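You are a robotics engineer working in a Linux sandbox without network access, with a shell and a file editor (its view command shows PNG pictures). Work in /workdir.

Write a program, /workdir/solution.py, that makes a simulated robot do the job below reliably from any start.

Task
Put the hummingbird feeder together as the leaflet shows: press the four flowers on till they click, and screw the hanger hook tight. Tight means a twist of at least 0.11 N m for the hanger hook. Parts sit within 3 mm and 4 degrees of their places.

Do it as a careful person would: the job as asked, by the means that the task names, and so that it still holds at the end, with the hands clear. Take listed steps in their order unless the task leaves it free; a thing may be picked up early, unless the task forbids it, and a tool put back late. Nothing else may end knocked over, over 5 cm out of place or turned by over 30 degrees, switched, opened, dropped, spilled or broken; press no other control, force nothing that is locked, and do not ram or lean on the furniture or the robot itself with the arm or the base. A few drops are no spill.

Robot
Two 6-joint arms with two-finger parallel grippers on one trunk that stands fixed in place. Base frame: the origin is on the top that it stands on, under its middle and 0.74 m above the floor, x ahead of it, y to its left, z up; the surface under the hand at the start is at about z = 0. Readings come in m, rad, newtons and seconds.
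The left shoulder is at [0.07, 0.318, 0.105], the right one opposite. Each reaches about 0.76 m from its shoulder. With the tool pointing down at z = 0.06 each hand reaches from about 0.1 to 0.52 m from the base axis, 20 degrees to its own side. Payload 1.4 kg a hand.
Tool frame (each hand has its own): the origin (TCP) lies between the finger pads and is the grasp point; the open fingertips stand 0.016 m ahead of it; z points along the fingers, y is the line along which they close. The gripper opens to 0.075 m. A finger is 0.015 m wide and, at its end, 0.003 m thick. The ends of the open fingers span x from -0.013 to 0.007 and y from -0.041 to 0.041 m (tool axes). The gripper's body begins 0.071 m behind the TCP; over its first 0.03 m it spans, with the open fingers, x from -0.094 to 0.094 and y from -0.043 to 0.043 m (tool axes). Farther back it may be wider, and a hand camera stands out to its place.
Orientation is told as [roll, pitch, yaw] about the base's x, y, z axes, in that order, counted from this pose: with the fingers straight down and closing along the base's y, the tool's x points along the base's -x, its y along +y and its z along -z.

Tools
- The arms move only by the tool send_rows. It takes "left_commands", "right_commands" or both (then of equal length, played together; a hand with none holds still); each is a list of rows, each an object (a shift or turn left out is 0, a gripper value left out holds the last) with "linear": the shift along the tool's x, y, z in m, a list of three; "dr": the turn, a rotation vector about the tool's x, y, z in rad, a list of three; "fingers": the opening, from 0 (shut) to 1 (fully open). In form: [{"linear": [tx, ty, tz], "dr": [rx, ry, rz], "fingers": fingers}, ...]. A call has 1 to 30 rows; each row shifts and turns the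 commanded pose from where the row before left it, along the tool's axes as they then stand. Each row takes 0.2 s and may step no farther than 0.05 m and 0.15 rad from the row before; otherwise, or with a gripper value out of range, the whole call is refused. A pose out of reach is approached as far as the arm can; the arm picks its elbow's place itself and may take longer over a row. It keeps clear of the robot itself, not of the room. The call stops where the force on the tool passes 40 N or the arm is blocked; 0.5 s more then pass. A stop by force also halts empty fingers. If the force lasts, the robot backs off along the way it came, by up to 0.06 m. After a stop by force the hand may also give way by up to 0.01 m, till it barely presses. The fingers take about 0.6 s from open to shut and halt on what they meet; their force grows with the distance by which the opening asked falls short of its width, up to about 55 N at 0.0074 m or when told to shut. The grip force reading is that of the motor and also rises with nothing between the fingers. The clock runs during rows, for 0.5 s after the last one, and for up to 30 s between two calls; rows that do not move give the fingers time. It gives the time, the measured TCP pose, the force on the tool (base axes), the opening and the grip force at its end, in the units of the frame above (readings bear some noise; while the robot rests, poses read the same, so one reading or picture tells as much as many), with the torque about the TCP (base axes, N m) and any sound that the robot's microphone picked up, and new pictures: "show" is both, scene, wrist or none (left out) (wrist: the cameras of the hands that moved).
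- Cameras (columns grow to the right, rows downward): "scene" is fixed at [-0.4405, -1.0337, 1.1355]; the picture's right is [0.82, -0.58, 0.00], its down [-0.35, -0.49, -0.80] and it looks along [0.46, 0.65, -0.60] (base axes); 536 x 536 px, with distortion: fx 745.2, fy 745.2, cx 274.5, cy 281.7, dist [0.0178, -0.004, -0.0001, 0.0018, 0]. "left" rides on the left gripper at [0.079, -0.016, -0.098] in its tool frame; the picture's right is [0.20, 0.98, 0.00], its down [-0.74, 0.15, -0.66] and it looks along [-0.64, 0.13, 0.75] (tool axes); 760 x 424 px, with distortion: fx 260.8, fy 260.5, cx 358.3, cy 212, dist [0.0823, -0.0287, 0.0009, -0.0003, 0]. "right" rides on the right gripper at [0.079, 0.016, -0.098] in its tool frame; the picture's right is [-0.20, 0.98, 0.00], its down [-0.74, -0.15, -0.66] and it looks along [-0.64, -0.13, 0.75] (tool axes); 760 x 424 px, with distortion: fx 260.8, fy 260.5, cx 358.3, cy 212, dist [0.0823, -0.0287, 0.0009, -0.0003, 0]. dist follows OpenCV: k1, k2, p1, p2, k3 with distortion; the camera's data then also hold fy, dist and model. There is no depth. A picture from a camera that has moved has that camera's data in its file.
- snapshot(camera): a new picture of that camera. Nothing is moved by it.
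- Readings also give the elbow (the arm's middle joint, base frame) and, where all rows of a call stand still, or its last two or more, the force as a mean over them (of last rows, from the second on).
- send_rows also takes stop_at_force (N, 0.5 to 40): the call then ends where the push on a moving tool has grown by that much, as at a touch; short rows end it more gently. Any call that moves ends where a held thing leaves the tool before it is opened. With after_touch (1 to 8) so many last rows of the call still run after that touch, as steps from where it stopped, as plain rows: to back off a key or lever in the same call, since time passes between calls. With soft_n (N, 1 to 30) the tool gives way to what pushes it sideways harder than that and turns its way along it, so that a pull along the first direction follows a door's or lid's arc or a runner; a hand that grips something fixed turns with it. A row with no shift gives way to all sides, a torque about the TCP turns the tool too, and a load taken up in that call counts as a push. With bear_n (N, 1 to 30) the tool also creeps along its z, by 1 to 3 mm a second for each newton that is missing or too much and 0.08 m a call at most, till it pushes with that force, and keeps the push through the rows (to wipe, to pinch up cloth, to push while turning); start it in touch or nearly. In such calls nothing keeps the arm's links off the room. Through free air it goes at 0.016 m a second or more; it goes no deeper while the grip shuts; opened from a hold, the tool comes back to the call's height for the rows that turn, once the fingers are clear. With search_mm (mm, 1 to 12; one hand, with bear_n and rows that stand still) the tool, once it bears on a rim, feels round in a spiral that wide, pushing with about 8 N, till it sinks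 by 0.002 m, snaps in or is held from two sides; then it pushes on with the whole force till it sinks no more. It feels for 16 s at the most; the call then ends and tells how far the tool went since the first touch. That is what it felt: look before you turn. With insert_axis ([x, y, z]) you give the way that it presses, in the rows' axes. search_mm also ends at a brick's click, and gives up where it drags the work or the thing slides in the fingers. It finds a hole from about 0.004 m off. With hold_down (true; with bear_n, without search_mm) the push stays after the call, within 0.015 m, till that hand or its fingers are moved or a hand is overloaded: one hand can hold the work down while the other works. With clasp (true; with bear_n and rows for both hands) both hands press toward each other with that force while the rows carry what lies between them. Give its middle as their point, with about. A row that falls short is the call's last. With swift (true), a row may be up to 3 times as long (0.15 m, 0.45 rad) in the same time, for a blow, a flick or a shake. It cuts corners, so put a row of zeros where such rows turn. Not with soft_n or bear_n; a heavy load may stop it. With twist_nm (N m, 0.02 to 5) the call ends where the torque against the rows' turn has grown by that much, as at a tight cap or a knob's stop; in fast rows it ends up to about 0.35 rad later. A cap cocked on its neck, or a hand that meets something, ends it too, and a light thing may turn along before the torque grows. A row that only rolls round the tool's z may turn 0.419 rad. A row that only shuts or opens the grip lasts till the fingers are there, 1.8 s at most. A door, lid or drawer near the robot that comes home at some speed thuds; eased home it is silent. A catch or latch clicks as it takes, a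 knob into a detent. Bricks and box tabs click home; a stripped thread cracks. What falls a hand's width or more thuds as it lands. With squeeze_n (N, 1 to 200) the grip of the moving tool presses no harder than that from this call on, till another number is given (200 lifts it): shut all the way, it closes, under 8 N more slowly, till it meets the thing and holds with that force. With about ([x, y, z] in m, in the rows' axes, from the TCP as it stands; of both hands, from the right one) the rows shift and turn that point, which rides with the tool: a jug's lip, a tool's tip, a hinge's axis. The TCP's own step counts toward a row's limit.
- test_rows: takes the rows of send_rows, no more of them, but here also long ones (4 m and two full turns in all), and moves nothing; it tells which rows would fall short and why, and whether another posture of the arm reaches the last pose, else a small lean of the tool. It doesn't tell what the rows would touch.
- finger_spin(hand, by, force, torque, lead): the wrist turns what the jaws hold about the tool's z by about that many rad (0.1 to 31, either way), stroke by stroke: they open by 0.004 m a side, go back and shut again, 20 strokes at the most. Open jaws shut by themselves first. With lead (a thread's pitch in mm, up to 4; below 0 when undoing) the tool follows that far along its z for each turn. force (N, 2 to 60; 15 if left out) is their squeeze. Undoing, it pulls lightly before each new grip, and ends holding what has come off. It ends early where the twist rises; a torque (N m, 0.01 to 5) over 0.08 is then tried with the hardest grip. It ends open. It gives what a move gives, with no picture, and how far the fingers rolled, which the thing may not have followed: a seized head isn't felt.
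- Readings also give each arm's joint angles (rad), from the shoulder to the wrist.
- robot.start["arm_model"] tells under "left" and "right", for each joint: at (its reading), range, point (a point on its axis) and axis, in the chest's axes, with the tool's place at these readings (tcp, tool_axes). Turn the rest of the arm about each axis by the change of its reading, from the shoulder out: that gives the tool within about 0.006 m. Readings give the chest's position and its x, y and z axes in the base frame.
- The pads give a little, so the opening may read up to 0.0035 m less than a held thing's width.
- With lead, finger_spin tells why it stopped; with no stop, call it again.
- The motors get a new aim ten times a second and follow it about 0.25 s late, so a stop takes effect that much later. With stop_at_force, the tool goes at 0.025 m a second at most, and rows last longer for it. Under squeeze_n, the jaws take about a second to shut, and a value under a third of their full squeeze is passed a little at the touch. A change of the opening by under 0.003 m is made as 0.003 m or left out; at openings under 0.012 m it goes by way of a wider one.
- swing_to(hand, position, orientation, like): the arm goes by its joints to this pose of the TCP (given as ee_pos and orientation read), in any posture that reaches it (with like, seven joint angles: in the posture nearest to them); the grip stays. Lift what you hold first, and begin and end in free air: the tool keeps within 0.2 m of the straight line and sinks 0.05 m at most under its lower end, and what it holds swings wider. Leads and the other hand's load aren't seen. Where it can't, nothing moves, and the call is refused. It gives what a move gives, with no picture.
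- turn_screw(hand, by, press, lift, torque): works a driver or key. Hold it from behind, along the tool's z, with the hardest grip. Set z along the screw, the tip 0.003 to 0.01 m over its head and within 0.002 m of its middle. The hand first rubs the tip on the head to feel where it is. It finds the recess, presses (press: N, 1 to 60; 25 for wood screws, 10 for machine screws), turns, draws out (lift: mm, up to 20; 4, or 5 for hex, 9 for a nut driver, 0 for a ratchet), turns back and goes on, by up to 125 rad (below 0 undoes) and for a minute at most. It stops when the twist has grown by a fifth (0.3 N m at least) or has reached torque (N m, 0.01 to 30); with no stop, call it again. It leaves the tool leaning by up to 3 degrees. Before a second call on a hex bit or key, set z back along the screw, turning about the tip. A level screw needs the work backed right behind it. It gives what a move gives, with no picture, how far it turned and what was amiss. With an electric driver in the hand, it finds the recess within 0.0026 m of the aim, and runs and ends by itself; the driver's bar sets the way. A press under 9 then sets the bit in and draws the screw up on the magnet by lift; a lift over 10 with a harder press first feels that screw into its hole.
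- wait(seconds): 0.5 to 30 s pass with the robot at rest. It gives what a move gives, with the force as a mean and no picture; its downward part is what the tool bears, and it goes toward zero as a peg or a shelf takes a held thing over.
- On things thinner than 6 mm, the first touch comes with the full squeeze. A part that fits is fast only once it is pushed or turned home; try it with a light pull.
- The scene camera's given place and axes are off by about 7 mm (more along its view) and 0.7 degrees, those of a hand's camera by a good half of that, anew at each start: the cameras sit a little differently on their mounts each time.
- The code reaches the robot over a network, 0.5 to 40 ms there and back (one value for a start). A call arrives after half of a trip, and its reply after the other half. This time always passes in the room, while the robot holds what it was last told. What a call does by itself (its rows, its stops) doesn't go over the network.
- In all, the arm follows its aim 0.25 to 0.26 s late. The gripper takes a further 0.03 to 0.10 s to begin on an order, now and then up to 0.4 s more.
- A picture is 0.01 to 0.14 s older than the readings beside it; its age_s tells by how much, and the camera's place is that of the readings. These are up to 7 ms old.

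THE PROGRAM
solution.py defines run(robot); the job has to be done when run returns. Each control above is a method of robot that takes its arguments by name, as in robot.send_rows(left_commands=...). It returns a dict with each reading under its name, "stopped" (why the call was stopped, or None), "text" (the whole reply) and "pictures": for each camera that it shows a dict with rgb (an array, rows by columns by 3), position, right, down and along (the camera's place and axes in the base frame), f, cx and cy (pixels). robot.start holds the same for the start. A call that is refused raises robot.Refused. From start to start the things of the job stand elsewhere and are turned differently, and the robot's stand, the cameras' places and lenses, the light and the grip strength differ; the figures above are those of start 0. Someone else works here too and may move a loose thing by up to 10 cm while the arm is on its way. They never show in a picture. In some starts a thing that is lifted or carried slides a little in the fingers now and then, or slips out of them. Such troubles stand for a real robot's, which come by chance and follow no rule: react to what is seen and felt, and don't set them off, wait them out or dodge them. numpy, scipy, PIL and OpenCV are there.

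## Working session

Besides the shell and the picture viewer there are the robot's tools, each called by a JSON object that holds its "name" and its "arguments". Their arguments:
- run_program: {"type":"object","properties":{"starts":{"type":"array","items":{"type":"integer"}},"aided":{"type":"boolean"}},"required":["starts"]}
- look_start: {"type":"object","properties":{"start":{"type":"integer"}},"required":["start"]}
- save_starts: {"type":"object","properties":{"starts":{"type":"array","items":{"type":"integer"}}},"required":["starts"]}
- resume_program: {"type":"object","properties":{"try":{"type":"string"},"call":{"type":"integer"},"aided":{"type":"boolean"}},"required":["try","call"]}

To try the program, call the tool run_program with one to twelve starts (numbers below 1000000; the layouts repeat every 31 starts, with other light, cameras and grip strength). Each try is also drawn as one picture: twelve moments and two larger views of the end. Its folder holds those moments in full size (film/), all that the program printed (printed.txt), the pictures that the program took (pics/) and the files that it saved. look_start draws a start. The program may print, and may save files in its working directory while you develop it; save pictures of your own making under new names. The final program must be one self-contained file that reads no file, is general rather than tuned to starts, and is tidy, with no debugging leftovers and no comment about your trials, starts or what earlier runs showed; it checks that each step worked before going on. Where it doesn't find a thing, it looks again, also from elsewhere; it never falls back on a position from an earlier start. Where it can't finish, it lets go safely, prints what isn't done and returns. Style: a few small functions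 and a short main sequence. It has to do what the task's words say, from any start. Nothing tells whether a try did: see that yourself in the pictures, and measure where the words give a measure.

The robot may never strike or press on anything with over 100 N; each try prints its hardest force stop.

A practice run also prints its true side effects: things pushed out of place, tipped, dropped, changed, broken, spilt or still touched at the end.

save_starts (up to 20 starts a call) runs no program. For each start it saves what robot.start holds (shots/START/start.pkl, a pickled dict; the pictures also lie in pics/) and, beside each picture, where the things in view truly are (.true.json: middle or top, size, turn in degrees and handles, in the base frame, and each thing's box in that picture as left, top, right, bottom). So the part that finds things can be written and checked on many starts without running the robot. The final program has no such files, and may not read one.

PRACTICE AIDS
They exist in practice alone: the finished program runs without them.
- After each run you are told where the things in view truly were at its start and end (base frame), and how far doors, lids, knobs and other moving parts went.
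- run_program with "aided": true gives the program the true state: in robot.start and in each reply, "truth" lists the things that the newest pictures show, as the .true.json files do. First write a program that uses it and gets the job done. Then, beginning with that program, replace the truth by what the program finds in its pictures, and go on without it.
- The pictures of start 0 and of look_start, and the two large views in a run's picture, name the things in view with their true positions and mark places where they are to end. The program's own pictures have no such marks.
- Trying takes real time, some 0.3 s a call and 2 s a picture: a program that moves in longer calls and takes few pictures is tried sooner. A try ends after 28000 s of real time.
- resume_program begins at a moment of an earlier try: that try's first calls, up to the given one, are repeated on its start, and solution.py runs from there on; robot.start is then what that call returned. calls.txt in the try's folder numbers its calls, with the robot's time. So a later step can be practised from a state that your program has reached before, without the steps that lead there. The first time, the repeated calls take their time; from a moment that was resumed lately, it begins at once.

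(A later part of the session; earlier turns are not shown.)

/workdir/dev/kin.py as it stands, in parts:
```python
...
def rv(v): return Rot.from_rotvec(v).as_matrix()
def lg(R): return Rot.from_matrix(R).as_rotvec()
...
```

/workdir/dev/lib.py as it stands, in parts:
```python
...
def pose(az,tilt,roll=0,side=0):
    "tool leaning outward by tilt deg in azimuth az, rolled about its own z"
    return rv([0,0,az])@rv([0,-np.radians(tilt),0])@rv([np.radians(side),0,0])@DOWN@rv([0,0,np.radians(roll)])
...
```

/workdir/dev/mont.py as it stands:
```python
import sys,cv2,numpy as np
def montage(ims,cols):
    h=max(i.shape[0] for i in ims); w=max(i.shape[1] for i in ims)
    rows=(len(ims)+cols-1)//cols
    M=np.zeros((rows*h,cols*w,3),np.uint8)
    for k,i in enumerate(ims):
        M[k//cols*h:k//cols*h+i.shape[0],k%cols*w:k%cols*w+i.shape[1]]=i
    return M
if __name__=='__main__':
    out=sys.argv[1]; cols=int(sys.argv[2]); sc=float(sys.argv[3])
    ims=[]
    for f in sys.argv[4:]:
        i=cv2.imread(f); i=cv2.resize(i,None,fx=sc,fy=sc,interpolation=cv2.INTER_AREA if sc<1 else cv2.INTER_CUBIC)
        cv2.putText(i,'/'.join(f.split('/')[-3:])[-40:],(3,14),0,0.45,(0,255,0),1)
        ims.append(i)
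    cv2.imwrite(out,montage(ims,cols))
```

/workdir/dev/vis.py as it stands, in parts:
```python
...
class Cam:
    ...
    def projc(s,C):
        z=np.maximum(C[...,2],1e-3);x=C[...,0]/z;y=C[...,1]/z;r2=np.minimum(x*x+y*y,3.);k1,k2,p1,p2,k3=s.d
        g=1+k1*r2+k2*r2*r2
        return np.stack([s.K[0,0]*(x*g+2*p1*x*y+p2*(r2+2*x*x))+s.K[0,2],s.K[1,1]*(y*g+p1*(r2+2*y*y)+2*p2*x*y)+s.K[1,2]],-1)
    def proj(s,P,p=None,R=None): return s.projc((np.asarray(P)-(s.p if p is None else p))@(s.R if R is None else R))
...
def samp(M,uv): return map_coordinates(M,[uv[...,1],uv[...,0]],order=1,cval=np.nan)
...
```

{"name": "run_program", "arguments": {"starts": [29], "aided": true}}

```text
start 29: the program ran to its end; ended at 115 s after 111 calls; force stops 0; side effects: none; picture: runs/007_start29/film.png
truly, at the start (base frame, m): nectar dish middle [0.307, -0.22, 0.048], turned 62.0 degrees; perch ring middle [0.308, 0.002, 0.006], turned -87.0 degrees; feeder cover middle [0.411, -0.469, 0.015], turned 3.0 degrees; ant moat middle [0.065, -0.089, 0.013], turned -171.0 degrees; feeder flower middle [0.148, -0.248, 0.008], turned -89.0 degrees; feeder flower middle [0.174, -0.451, 0.008], turned 106.0 degrees; feeder flower middle [0.103, -0.536, 0.008], turned 165.0 degrees; feeder flower middle [0.294, -0.484, 0.008], turned 34.0 degrees; hanger hook middle [0.367, 0.19, 0.011], turned -42.0 degrees; yellow plant label middle [0.391, 0.35, 0.03], turned -90.0 degrees; pink plant label middle [0.389, 0.39, 0.03], turned -90.0 degrees; purple pot middle [0.302, 0.362, 0.037], turned -90.0 degrees; hook block middle [0.416, 0.186, 0.01], turned -102.0 degrees; purple plant label middle [0.389, 0.43, 0.03], turned -90.0 degrees; label stand middle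 [0.39, 0.41, 0.011], turned -90.0 degrees; blue plant label middle [0.389, 0.47, 0.03], turned -90.0 degrees
truly, at the end (base frame, m): nectar dish middle [0.306, -0.22, 0.048], turned 63.0 degrees; perch ring middle [0.306, -0.221, 0.024], turned -130.0 degrees; feeder cover middle [0.391, -0.454, 0.015], turned 10.0 degrees; ant moat middle [0.065, -0.089, 0.013], turned -171.0 degrees; feeder flower middle [0.148, -0.248, 0.008], turned -89.0 degrees; feeder flower middle [0.103, -0.536, 0.008], turned 165.0 degrees; feeder flower middle [0.294, -0.484, 0.008], turned 34.0 degrees; hanger hook middle [0.367, 0.19, 0.011], turned -42.0 degrees; yellow plant label middle [0.391, 0.35, 0.03], turned -90.0 degrees; pink plant label middle [0.389, 0.39, 0.03], turned -90.0 degrees; purple pot middle [0.302, 0.362, 0.037], turned -90.0 degrees; hook block middle [0.416, 0.186, 0.01], turned -102.0 degrees; purple plant label middle [0.389, 0.43, 0.03], turned -90.0 degrees; label stand middle [0.39, 0.41, 0.011], turned -90.0 degrees; blue plant label middle [0.389, 0.47, 0.03], turned -90.0 degrees; yellow pot middle [0.302, 0.45, 0.037], turned -90.0 degrees
yaw 10.0 tilt 0 [0.0, 0.029]
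     nectar dish [0.306, -0.22, 0.048] yaw 63.0 tilt 0 [0.0, 0.096]
[100 148s] 0.125 true [0.2202 0.0133 0.122 ] err [-0.8 -0.7 -3. ] [-0.7 -0.   0.2] f [1.8 5.9 2.7] m [-0.03, 0.14, -0.08] w 0.0 g 44.2 
     feeder cover [0.391, -0.454, 0.015] yaw 10.0 tilt 0 [0.0, 0.029]
     nectar dish [0.306, -0.22, 0.048] yaw 63.0 tilt 0 [0.0, 0.096]
[101 150s] 0.115 true [0.2202 0.0138 0.1136] err [-0.8 -0.2 -1.4] [-0.5  0.1  0.2] f [1.7 6.8 2.7] m [-0.13, -0.01, -0.07] w 0.0 g 44.1 
     feeder cover [0.391, -0.454, 0.015] yaw 10.0 tilt 0 [0.0, 0.029]
     nectar dish [0.306, -0.22, 0.048] yaw 63.0 tilt 0 [0.0, 0.096]
[102 151s] 0.105 true [0.2202 0.0135 0.1029] err [-0.8 -0.5 -2.1] [-0.4  0.3  0.4] f [2.8 6.6 3.1] m [-0.18, -0.02, 0.01] w 0.0 g 44.2 
     feeder cover [0.391, -0.454, 0.015] yaw 10.0 tilt 0 [0.0, 0.029]
     nectar dish [0.306, -0.22, 0.048] yaw 63.0 tilt 0 [0.0, 0.096]
[103 151s] 0.09 true [0.2206 0.0144 0.0901] err [-0.4  0.4  0.1] [ 0.   0.1 -0.1] f [3.7 6.3 3. ] m [-0.06, 0.15, 0.09] w 0.0 g 44.7 
     feeder cover [0.391, -0.454, 0.015] yaw 10.0 tilt 0 [0.0, 0.029]
     nectar dish [0.306, -0.22, 0.048] yaw 63.0 tilt 0 [0.0, 0.096]
[104 152s] 0.075 true [0.2213 0.0128 0.0749] err [ 0.3 -1.2 -0.1] [-0.1  0.1 -0.4] f [-1.  -0.1  4.1] m [-0.07, 0.14, -0.03] w 0.0 g 44.1 
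     feeder cover [0.391, -0.454, 0.015] yaw 10.0 tilt 0 [0.0, 0.029]
     nectar dish [0.306, -0.22, 0.048] yaw 63.0 tilt 0 [0.0, 0.096]
[105 153s] 0.065 true [0.2212 0.0113 0.0641] err [ 0.2 -2.7 -0.9] [-0.4  0.1  0.1] f [-0.4 -2.3  3. ] m [-0.07, 0.16, -0.02] w 0.0 g 44.3 
     feeder cover [0.391, -0.454, 0.015] yaw 10.0 tilt 0 [0.0, 0.029]
     nectar dish [0.306, -0.22, 0.048] yaw 63.0 tilt 0 [0.0, 0.096]
[106 154s] 0.058 true [0.2213 0.0122 0.0579] err [ 0.3 -1.8 -0.1] [-0.2  0.   0.1] f [1.  0.1 3.9] m [-0.12, 0.08, 0.1] w 0.0 g 44.7 
     feeder cover [0.391, -0.454, 0.015] yaw 10.0 tilt 0 [0.0, 0.029]
     nectar dish [0.306, -0.22, 0.048] yaw 63.0 tilt 0 [0.0, 0.096]
[107 155s] 0.052 true [0.2216 0.0136 0.0522] err [ 0.6 -0.4  0.2] [-0.1 -0.1  0. ] f [0.8 0.7 3.2] m [-0.1, 0.11, 0.14] w 0.0 g 44.8 
     feeder cover [0.391, -0.454, 0.015] yaw 10.0 tilt 0 [0.0, 0.029]
     nectar dish [0.306, -0.22, 0.048] yaw 63.0 tilt 0 [0.0, 0.096]
     feeder cover [0.391, -0.454, 0.015] yaw 10.0 tilt 0 [0.0, 0.029]
     nectar dish [0.306, -0.22, 0.048] yaw 63.0 tilt 0 [0.0, 0.096]
     perch ring [0.306, -0.221, 0.024] yaw -130.0 tilt 0 [0.018, 0.029]
```

```bash
cd /workdir; cat runs/007*/printed.txt | cut -c1-220 | head -48; ls runs/007*/pics/*.png | xargs -n1 basename | xargs; tail -1 runs/007*/calls.txt
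```

```text
[6 6s] over dish true [ 0.3074 -0.2204  0.1501] err [ 0.4 -0.4  0.1] [-0.2  0.1  0.1] f [5.7 3.7 3.4] m [-0.13, 0.08, -0.09] w 0.0749 g 0.1 
[8 9s]  true [ 0.3325 -0.2112  0.115 ] err [-3.  -0.5 -0. ] [-0.2  0.7  0.1] f [6.7 0.3 3.1] m [-0.17, 0.09, 0.06] w 0.0749 g 0.1 
[10 13s]  true [ 0.3059 -0.22    0.1243] err [-1.1  0.  -0.7] [-0.   0.1  0.2] f [5.6 1.  1.5] m [-0.15, -0.2, 0.05] w 0.0749 g 0.1 
[21 25s] pre true [ 0.3494 -0.083   0.0414] err [0.6 0.8 1.4] [ 0.  -0.1  0.4] f [-6.5 -3.3 -1.1] m [-0.15, 0.01, -0.12] w 0.0209 g 0.0 
[28 32s] grasp true [ 0.3487 -0.0854  0.0151] err [-0.2 -1.7 -2.9] [-0.3  0.3 -0.2] f [ 0.7  0.2 -4.2] m [0.03, 0.12, 0.07] w 0.0209 g 0.1 
[30 34s] shut true [ 0.3505 -0.0848  0.0161] err [ 1.6 -1.1 -1.9] [-0.2 -0.2 -0.5] f [ 3.5  2.2 -0.5] m [-0.04, 0.14, 0.04] w 0.0036 g 57.6 
     perch ring [0.318, 0.005, 0.006] yaw -92.0 tilt 0 [0.0, 0.013]
[31 38s] lift true [ 0.347  -0.0846  0.1232] err [-1.9 -0.8 -6.8] [-1.   0.8  0.3] f [-4.7 -4.8 -5.2] m [-0.06, -0.19, -0.08] w 0.0036 g 58.1 
     perch ring [0.311, 0.004, 0.113] yaw -91.0 tilt 1 [0.105, 0.12]
off [-0.036   0.0886 -0.0102]
[38 50s] over true [ 0.28   -0.3115  0.135 ] err [-0.2  0.2  0. ] [-0.1 -0.2  0. ] f [ 5.5 -0.6  2.2] m [0.0, -0.12, 0.06] w 0.0036 g 58.0 
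     perch ring [0.314, -0.22, 0.126] yaw -130.0 tilt 1 [0.118, 0.133]
     nectar dish [0.307, -0.22, 0.048] yaw 62.0 tilt 0 [0.0, 0.096]
[45 62s] 0.08 true [ 0.2719 -0.3121  0.0795] err [-1.3 -0.3 -0.5] [-0.   0.2  0. ] f [2.9 1.1 1.2] m [-0.16, 0.18, -0.06] w 0.0036 g 57.7 
     perch ring [0.306, -0.22, 0.071] yaw -130.0 tilt 1 [0.063, 0.078]
     nectar dish [0.307, -0.22, 0.048] yaw 62.0 tilt 0 [0.0, 0.096]
[51 73s] 0.06 true [ 0.2738 -0.3114  0.0602] err [-0.4  0.4  0.2] [ 0.  -0.   0.3] f [ 1.5  1.7 -3.5] m [-0.13, -0.1, -0.08] w 0.0036 g 57.9 
     perch ring [0.307, -0.219, 0.051] yaw -129.0 tilt 1 [0.043, 0.059]
     nectar dish [0.307, -0.22, 0.048] yaw 62.0 tilt 0 [0.0, 0.096]
[58 85s] 0.05 true [ 0.2738 -0.3127  0.0498] err [-0.4  0.  -0.2] [ 0.   0.2 -0.2] f [-6.6  2.1 -4. ] m [-0.11, -0.09, 0.05] w 0.0036 g 57.8 
     perch ring [0.308, -0.221, 0.041] yaw -130.0 tilt 1 [0.033, 0.049]
     nectar dish [0.307, -0.22, 0.048] yaw 62.0 tilt 0 [0.0, 0.096]
[59 87s] 0.042 true [ 0.2713 -0.3133  0.0393] err [-2.9 -0.5 -2.7] [ 0.1  0.5 -0. ] f [-0.6 -1.4  2.5] m [-0.09, 0.11, -0.09] w 0.0036 g 58.6 
     perch ring [0.305, -0.221, 0.03] yaw -130.0 tilt 1 [0.022, 0.038]
     nectar dish [0.306, -0.221, 0.048] yaw 62.0 tilt 0 [0.0, 0.096]
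[60 88s] 0.034 true [ 0.2711 -0.3131  0.034 ] err [-3.1 -0.3 -0. ] [ 0.   0.7 -0.1] f [-0.9 -2.5  5.7] m [0.16, 0.02, 0.12] w 0.0036 g 58.4 
     perch ring [0.306, -0.221, 0.025] yaw -130.0 tilt 1 [0.016, 0.034]
     nectar dish [0.306, -0.221, 0.048] yaw 62.0 tilt 0 [0.0, 0.096]
[62 92s] 0.026 true [ 0.271  -0.3128  0.0331] err [-3.2 -0.   7.1] [-0.1  0.7 -0. ] f [ 0.4 -3.1 14.1] m [0.35, 0.05, 0.07] w 0.0036 g 57.9 
     perch ring [0.306, -0.221, 0.026] yaw -130.0 tilt 2 [0.015, 0.037]
     nectar dish [0.306, -0.221, 0.048] yaw 62.0 tilt 0 [0.0, 0.097]
[63 95s] 0.02 true [ 0.2712 -0.3128  0.0314] err [-3.  -0.  11.4] [-0.3  0.6 -0.3] f [ 0.1 -2.1 16.7] m [0.36, 0.09, -0.01] w 0.0038 g 57.6 
     perch ring [0.305, -0.222, 0.027] yaw -130.0 tilt 4 [0.013, 0.041]
     nectar dish [0.305, -0.223, 0.051] yaw 63.0 tilt 3 [-0.002, 0.104]
     perch ring [0.306, -0.221, 0.024] yaw -130.0 tilt 0 [0.018, 0.029]
     nectar dish [0.306, -0.22, 0.048] yaw 63.0 tilt 0 [0.0, 0.096]
[83 123s] grasp true [ 0.4132 -0.4688  0.032 ] err [2.2 0.2 1. ] [ 0.1 -0.3 -0. ] f [-1.5 -0.2 -2.5] m [0.01, -0.13, -0.07] w 0.0528 g 0.1 
[84 124s] shut true [ 0.4135 -0.4696  0.0322] err [ 2.5 -0.6  1.2] [-0.2 -0.3 -0. ] f [-1.1  0.7 -2.3] m [0.03, -0.16, -0.01] w 0.0 g 44.1 
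     feeder cover [0.391, -0.454, 0.015] yaw 10.0 tilt 0 [0.0, 0.029]
[85 127s]  true [ 0.4095 -0.4692  0.1409] err [-1.5 -0.2  0.9] [-0.4 -0.1  0.3] f [-8.4  5.2 -4.3] m [-0.08, -0.09, -0.09] w 0.0 g 44.9 
     feeder cover [0.391, -0.454, 0.015] yaw 10.0 tilt 0 [0.0, 0.029]
     feeder cover [0.391, -0.454, 0.015] yaw 10.0 tilt 0 [0.0, 0.029]
     nectar dish [0.306, -0.22, 0.048] yaw 63.0 tilt 0 [0.0, 0.096]
[99 147s] 0.133 true [0.2195 0.0143 0.1312] err [-1.5  0.3 -1.8] [-0.2  0.2  0.2] f [3.2 8.  2.5] m [0.13, 0.05, -0.03] w 0.0 g 44.7 
     feeder cover [0.391, -0.454, 0.015] yaw 10.0 tilt 0 [0.0, 0.029]
     nectar dish [0.306, -0.22, 0.048] yaw 63.0 tilt 0 [0.0, 0.096]
[100 148s] 0.125 true [0.2202 0.0133 0.122 ] err [-0.8 -0.7 -3. ] [-0.7 -0.   0.2] f [1.8 5.9 2.7] m [-0.03, 0.14, -0.08] w 0.0 g 44.2 
     feeder cover [0.391, -0.454, 0.015] yaw 10.0 tilt 0 [0.0, 0.029]
000_left.png 000_right.png 000_scene.png 008_right.png 010_right.png 013_right.png 018_right.png 026_right.png 034_right.png 038_right.png 046_right.png 061_right.png 071_right.png 079_right.png 082_right.png 090_right.png 101_right.png 109_right.png 127_right.png 130_right.png
111 114.8 s snapshot
```

```bash
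cd /workdir/runs/007_start29/pics; python3 - <<'E'
import cv2,sys,numpy as np
sys.path.insert(0,'/workdir/dev')
from mont import montage
g=lambda i:(255*(i/255.)**.8).astype(np.uint8)
ims=[g(cv2.imread(f+'_right.png'))[:350] for f in ['008','010','026','034','046','071','082','090']]
cv2.imwrite('/workdir/dev/a.png',montage(ims,2))
E
cd /workdir; python3 - <<'E'
import pickle
L=pickle.load(open('runs/007_start29/log.pkl','rb'))
last=None
for i,e in enumerate(L):
    t=e['r'].get('truth')
    s=[x['centre'] for x in t if x['name'] in('feeder cover','perch ring')]
    if s!=last and (i<33 or 70<i<88): print(i,e['tag'],e['r'].get('t'),s,e['r'].get('right_ee_pos'))
    last=s
E
```

```text
0  0.0 [[0.308, 0.002, 0.006], [0.411, -0.469, 0.015]] [0.1863, -0.6274, 0.1162]
31 rows 31.2 [[0.318, 0.005, 0.006], [0.411, -0.469, 0.015]] [0.3543, -0.0773, 0.023]
32 rows 33.6 [[0.311, 0.004, 0.113], [0.411, -0.469, 0.015]] [0.3483, -0.078, 0.1291]
85 rows 84.1 [[0.306, -0.221, 0.024], [0.391, -0.454, 0.015]] [0.4232, -0.4726, 0.0403]
```

View /workdir/dev/a.png

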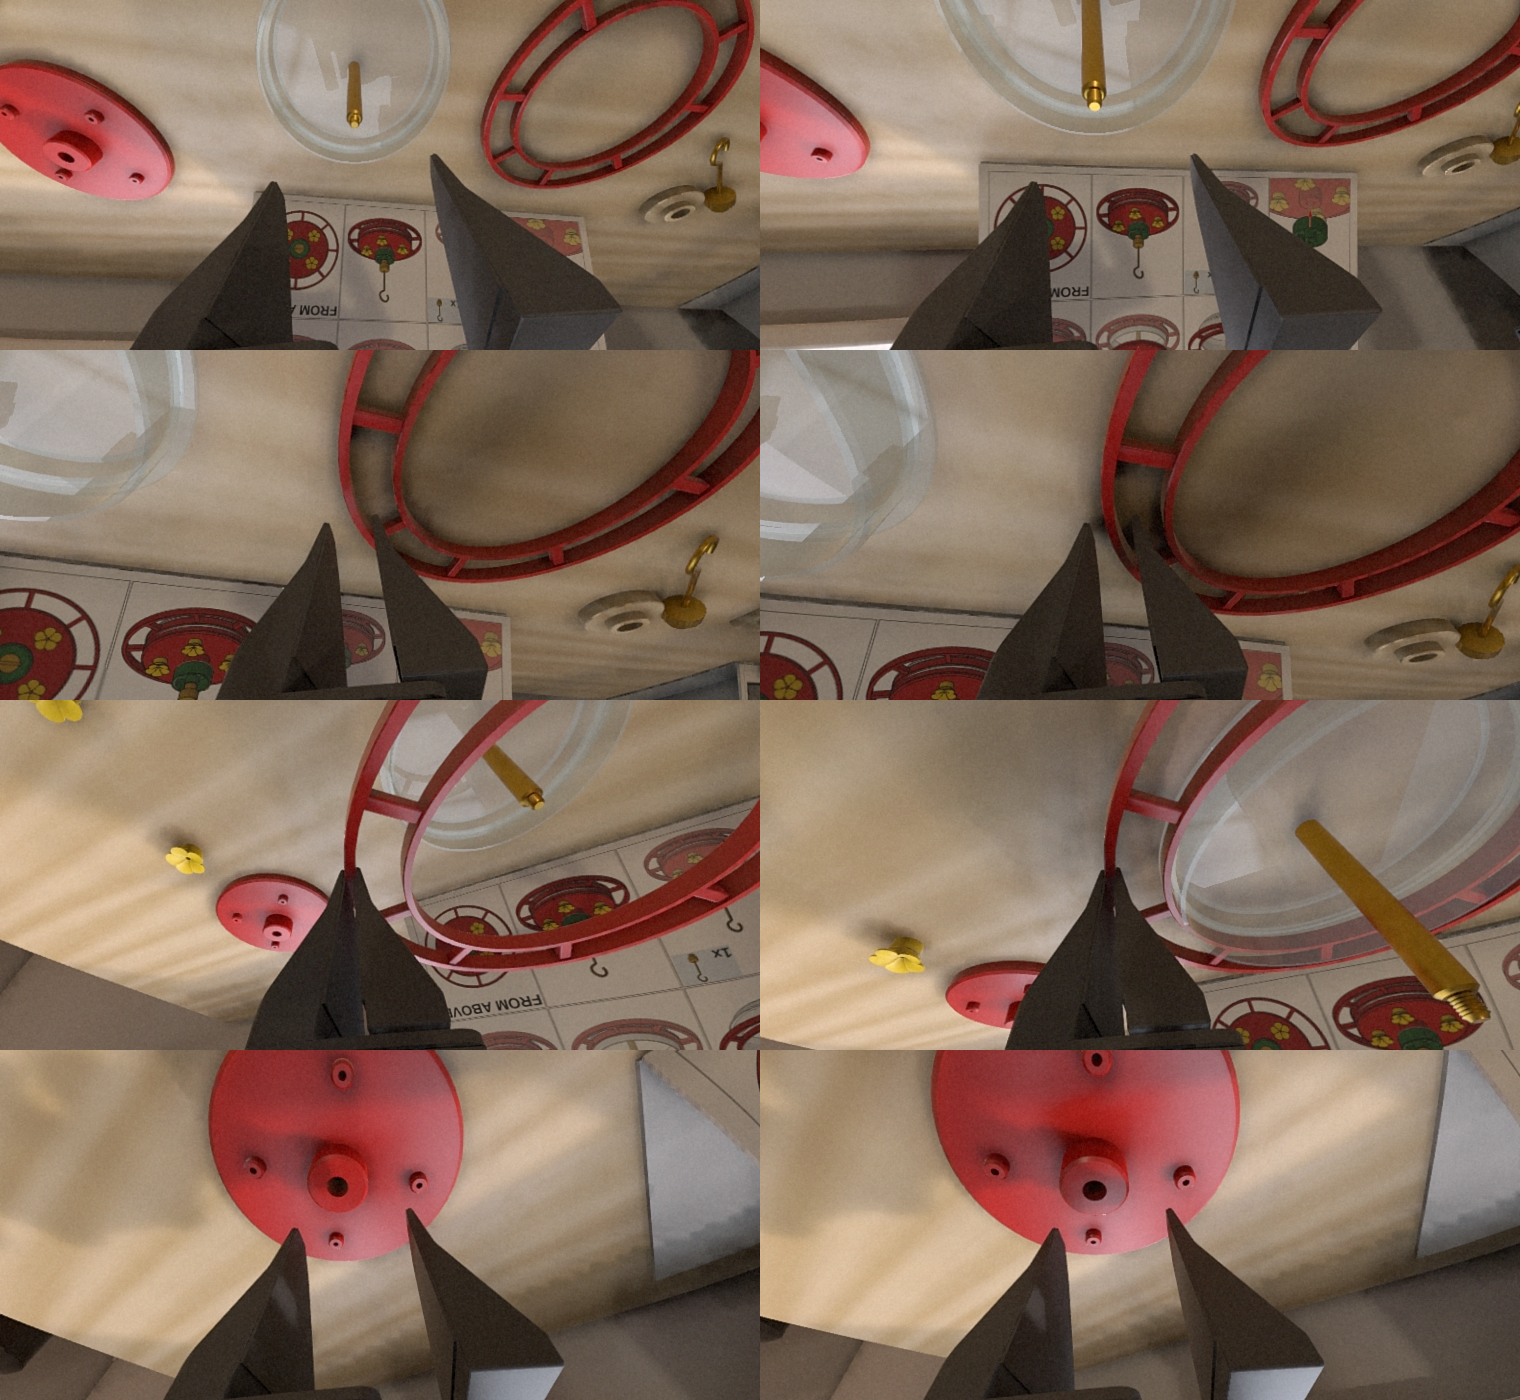

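```bash
cd /workdir; cat > dev/sil.py <<'E'
from vis import *
def disc(r,z,at=(0,0),n=32):
    a=np.arange(n)*2*np.pi/n
    return np.c_[at[0]+r*np.cos(a),at[1]+r*np.sin(a),np.full(n,z)]
def lathe(*prof,at=(0,0),n=32): return np.concatenate([disc(r,z,at,n) for r,z in prof])
def cyl(r,z0,z1,at=(0,0),n=32): return lathe((r,z0),(r,z1),at=at,n=n)
def band(r0,r1,z0,z1,n=72):
    c=lathe((r0,z0),(r1,z0),(r0,z1),(r1,z1),n=n).reshape(4,n,3)
    return [np.r_[c[:,i-1],c[:,i]] for i in range(n)]
def fingers(w):
    pad=[[.0064,0,.016],[-.0054,0,.016],[.0064,.0025,.016],[-.0054,.0025,.016],[.0065,.0074,-.011],[.0065,0,-.011],[-.03,0,-.011],[-.03,.0074,-.011]]
    root=pad[4:]+[[.0067,.026,-.055],[.0067,.003,-.055],[-.07,.003,-.055],[-.07,.026,-.055]]
    return [(np.array(x)+[0,w/2,0])*[1,s,1] for x in(pad,root) for s in(1,-1)]+[np.array([[x,y,z] for x in(.007,-.08) for y in(-.075,.075) for z in(-.05,-.11)])]
def paint(cam,pieces,p,R):
    mask=np.zeros(cam.rgb.shape[:2],np.uint8);P=np.concatenate(pieces);C=(P-p)@R;uv=cam.projc(C).astype(np.float32);i=0;E=[]
    for x in pieces:
        if C[i:i+len(x),2].min()>.01:
            h=cv2.convexHull(uv[i:i+len(x)],returnPoints=False)[:,0]+i;E.append(np.c_[h,np.roll(h,-1)])
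            cv2.fillConvexPoly(mask,np.round(uv[h]*16).astype(np.int32),1,8,4)
        i+=len(x)
    return mask,P,uv,np.concatenate(E) if E else np.zeros((0,2),int)
def outline(cam,pieces,p,R,hide=None,gap=2.5):
    "p,R: camera pose in the part's frame"
    mask,P,uv,E=paint(cam,pieces,p,R)
    d=uv[E[:,1]]-uv[E[:,0]];L=np.linalg.norm(d,axis=1)+1e-9;cs=np.r_[0,np.cumsum(L)];s=np.arange(gap/2,cs[-1],gap);k=np.searchsorted(cs,s)-1;t=((s-cs[k])/L[k])[:,None]
    X=P[E[k,0]]*(1-t)+P[E[k,1]]*t;n=np.c_[d[k,1],-d[k,0]]/L[k,None];u=cam.proj(X,p,R)
    ok=(samp(mask.astype(np.float32),u+1.7*n)<.5)&(samp(mask.astype(np.float32),u+3*n)<.5)
    if hide is not None: ok&=samp(hide,u)<.01
    return X[ok],u[ok],n[ok]
def maps(rgb):
    f=cv2.GaussianBlur(rgb.astype(np.float32),(0,0),.7);l=np.log(cv2.GaussianBlur(f,(0,0),.6)+12);a=l[...,0]-l[...,1];b=l[...,2]-l[...,1]
    return dict(rgb=f,red=np.clip((a+b*.8-.0)/.5,0,1),green=np.clip((-a+.15)/.3,0,1),yellow=np.clip((-b-.5)/.5,0,1))
def find_edges(M,key,u,n,w):
    s=np.arange(-w-1.5,w+1.51,.5);U=u[:,None]+s[:,None]*n[:,None];S=samp(M[key],U)
    g=np.nan_to_num(S[:,:-4]-S[:,4:]);good=g.max(1)>.15
    if w<=2:
        C=np.stack([samp(M['rgb'][...,c],U) for c in range(3)],-1);dc=C[:,0]-C[:,-1];S=(C*dc[:,None]).sum(2);g=np.nan_to_num(S[:,:-4]-S[:,4:])
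    k=(g*np.exp(-.5*(s[2:-2]/w/1.5)**2*(w>2)))[:,1:-1].argmax(1)+1;i=np.arange(len(k));a,b,c=g[i,k-1],g[i,k],g[i,k+1]
    return s[2:-2][k]+.5*np.clip(.5*(a-c)/(a-2*b+c-1e-9),-1,1),good
def fit(cam,M,key,pieces,T,sig,hide=None,ws=(10,6,4,2,2)):
    "T=(pos,rot) of the part in the world; sig: prior sd of shift and turn"
    x=np.zeros(6);pose=lambda x:(T[0]+x[:3],rv(x[3:])@T[1])
    def eye(x):
        t,R=pose(x);return R.T@(cam.p-t),R.T@cam.R
    for w in ws:
        X,u,n=outline(cam,pieces,*eye(x),hide);d,ok=find_edges(M,key,u,n,w);e=u+d[:,None]*n
        if ok.sum()<8: return pose(x),0,9,None
        def res(x):
            r=((cam.proj(X[ok],*eye(x))-e[ok])*n[ok]).sum(1)/(w/4);return np.r_[np.sign(r)*np.sqrt(np.log1p(r*r))*.5,x/sig]
        x=least_squares(res,x,x_scale=np.r_[[.001]*3,[.01]*3],max_nfev=8).x
    r=((cam.proj(X,*eye(x))-e)*n).sum(1);inl=ok&(np.abs(r)<1)
    return pose(x),inl.mean(),np.sqrt(np.mean(np.minimum(r[ok]**2,1))),(cam.proj(X,*eye(x)),inl)
def ring(ri=.0684,zo=.008,zi=.0105,ro0=.092,ri1=.0735,sw=.003,zs=.008):
    sp=np.array([[x,y,z] for x in(.072,.094) for y in(-sw,sw) for z in(0,zs)])
    return band(ro0,.098,0,zo)+band(ri,ri1,0,zi)+[sp@rv([0,0,k*np.pi/4]).T for k in range(8)]
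def load(run,mounts=None):
    from fing import MP,MR
    out=[]
    for e in pickle.load(open(run+'/log.pkl','rb')):
        if not e['tag'].startswith('snap') or e['hand'] not in e['r']['pictures']: continue
        h=e['hand'];cam=Cam(e['r']['pictures'][h]);cam.e=e;cam.tag=e['tag'][5:];cam.truth=e['r'].get('truth')
        if 'cam' in e:
            cam.p,cam.R=e['cam'];tp,tR=e['tcp']
            cam.hide=cv2.dilate(paint(cam,fingers(e['last'][h+'_grip_width']),tR.T@(cam.p-tp),tR.T@cam.R)[0],np.ones((7,7))).astype(np.float32)
        out.append(cam)
    return out
def draw(cam,items,box=None,k=3):
    im=cv2.resize(cam.rgb[...,::-1],None,fx=k,fy=k,interpolation=cv2.INTER_CUBIC)
    for uv,inl in items:
        for q,o in zip(uv,inl): cv2.circle(im,tuple(np.round(q*k+(k-1)/2).astype(int)),1,(0,255,0) if o else (255,0,0),-1)
    if box is None:
        uv=np.concatenate([i[0] for i in items]);box=[*np.maximum(uv.min(0)-8,0),*(uv.max(0)+8)]
    b=(np.array(box)*k).astype(int);return im[b[1]:b[3],b[0]:b[2]]
E
cat > dev/d1.py <<'E'
from sil import *
from mont import montage
C=load('runs/007_start29');print([(i,c.tag) for i,c in enumerate(C)])
def T(cam,name,h):
    t=[t for t in cam.truth if t['name']==name][0];return np.array(t['centre'])-[0,0,h],rv([0,0,np.radians(t['yaw'])])
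ims=[];sel=[C[i] for i in(0,3,4,5)];Ms=[maps(c.rgb) for c in sel];P=[]
for c,M in zip(sel,Ms):
    t=T(c,'perch ring',.0055)
    o=max((fit(c,M,'red',ring(),(t[0],t[1]@rv([0,0,a])),np.r_[[.01]*3,.03,.03,.2],c.hide) for a in(0,.1,-.1,.39)),key=lambda o:o[1]);P.append(o[0])
    print(o[1],o[2],(o[0][0]-t[0])*1e3,np.degrees(lg(o[0][1]@t[1].T)));ims.append(draw(c,[o[3]],k=2))
cv2.imwrite('dev/a.png',montage(ims[1:3],2))
d=dict(ri=.0684,zo=.008,zi=.0105,ro0=.092,ri1=.0735,sw=.003,zs=.008)
def cost(d): return np.mean([fit(c,M,'red',ring(**d),t,np.r_[[.01]*3,.03,.03,.2],c.hide,(3,2))[2] for c,M,t in zip(sel,Ms,P)])
best=cost(d)
for st in(.001,.0005,.00025):
    for k in d:
        for sg in(1,-1):
            while True:
                e=dict(d);e[k]+=sg*st;c=cost(e)
                if c>=best: break
                best,d=c,e
    print(best,{k:round(v,5) for k,v in d.items()})
E
time python3 dev/d1.py
```

```text
left [[ 0.2032  0.9791  0.0001]
 [-0.7385  0.1533 -0.6566]
 [-0.643   0.1333  0.7542]] [-0.5995 -0.488   1.3035]
right [[-0.2028  0.9792  0.    ]
 [-0.7386 -0.1529 -0.6566]
 [-0.643  -0.1332  0.7542]] [-0.5149 -0.6325  1.6897]
[(0, 'dish'), (1, 'dish'), (2, 'dish'), (3, 'ring'), (4, 'pre'), (5, 'at'), (6, 'held'), (7, 'over'), (8, 'down'), (9, 'down'), (10, 'ring on'), (11, 'cover'), (12, 'cover'), (13, 'cover held'), (14, 'cover over'), (15, 'cover on'), (16, 'done')]
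0.6655518394648829 0.7051053869540314 [-1.1405 -1.7484 -3.4853] [ 0.1922  0.0577 -0.458 ]
0.6307857911733046 0.7250416034714537 [-1.8802 -0.6065 -1.1157] [ 0.2945  0.6096 -0.4288]
0.4636363636363636 0.7716772213302602 [-2.1294 -0.5979 -3.7585] [-0.3246 -0.0334  0.0158]
0.5213454075032341 0.7058893784121019 [-2.4883 -1.1927 -3.7941] [-0.5257 -0.0028  0.5149]
0.6028442404923711 {'ri': 0.0674, 'zo': 0.009, 'zi': 0.0145, 'ro0': 0.092, 'ri1': 0.0745, 'sw': 0.003, 'zs': 0.006}
0.5604940805408845 {'ri': 0.0679, 'zo': 0.009, 'zi': 0.014, 'ro0': 0.092, 'ri1': 0.077, 'sw': 0.003, 'zs': 0.006}
0.5599636640058991 {'ri': 0.0679, 'zo': 0.009, 'zi': 0.014, 'ro0': 0.092, 'ri1': 0.077, 'sw': 0.003, 'zs': 0.00625}
real	0m8.347s
user	0m8.172s
sys	0m0.252s
```

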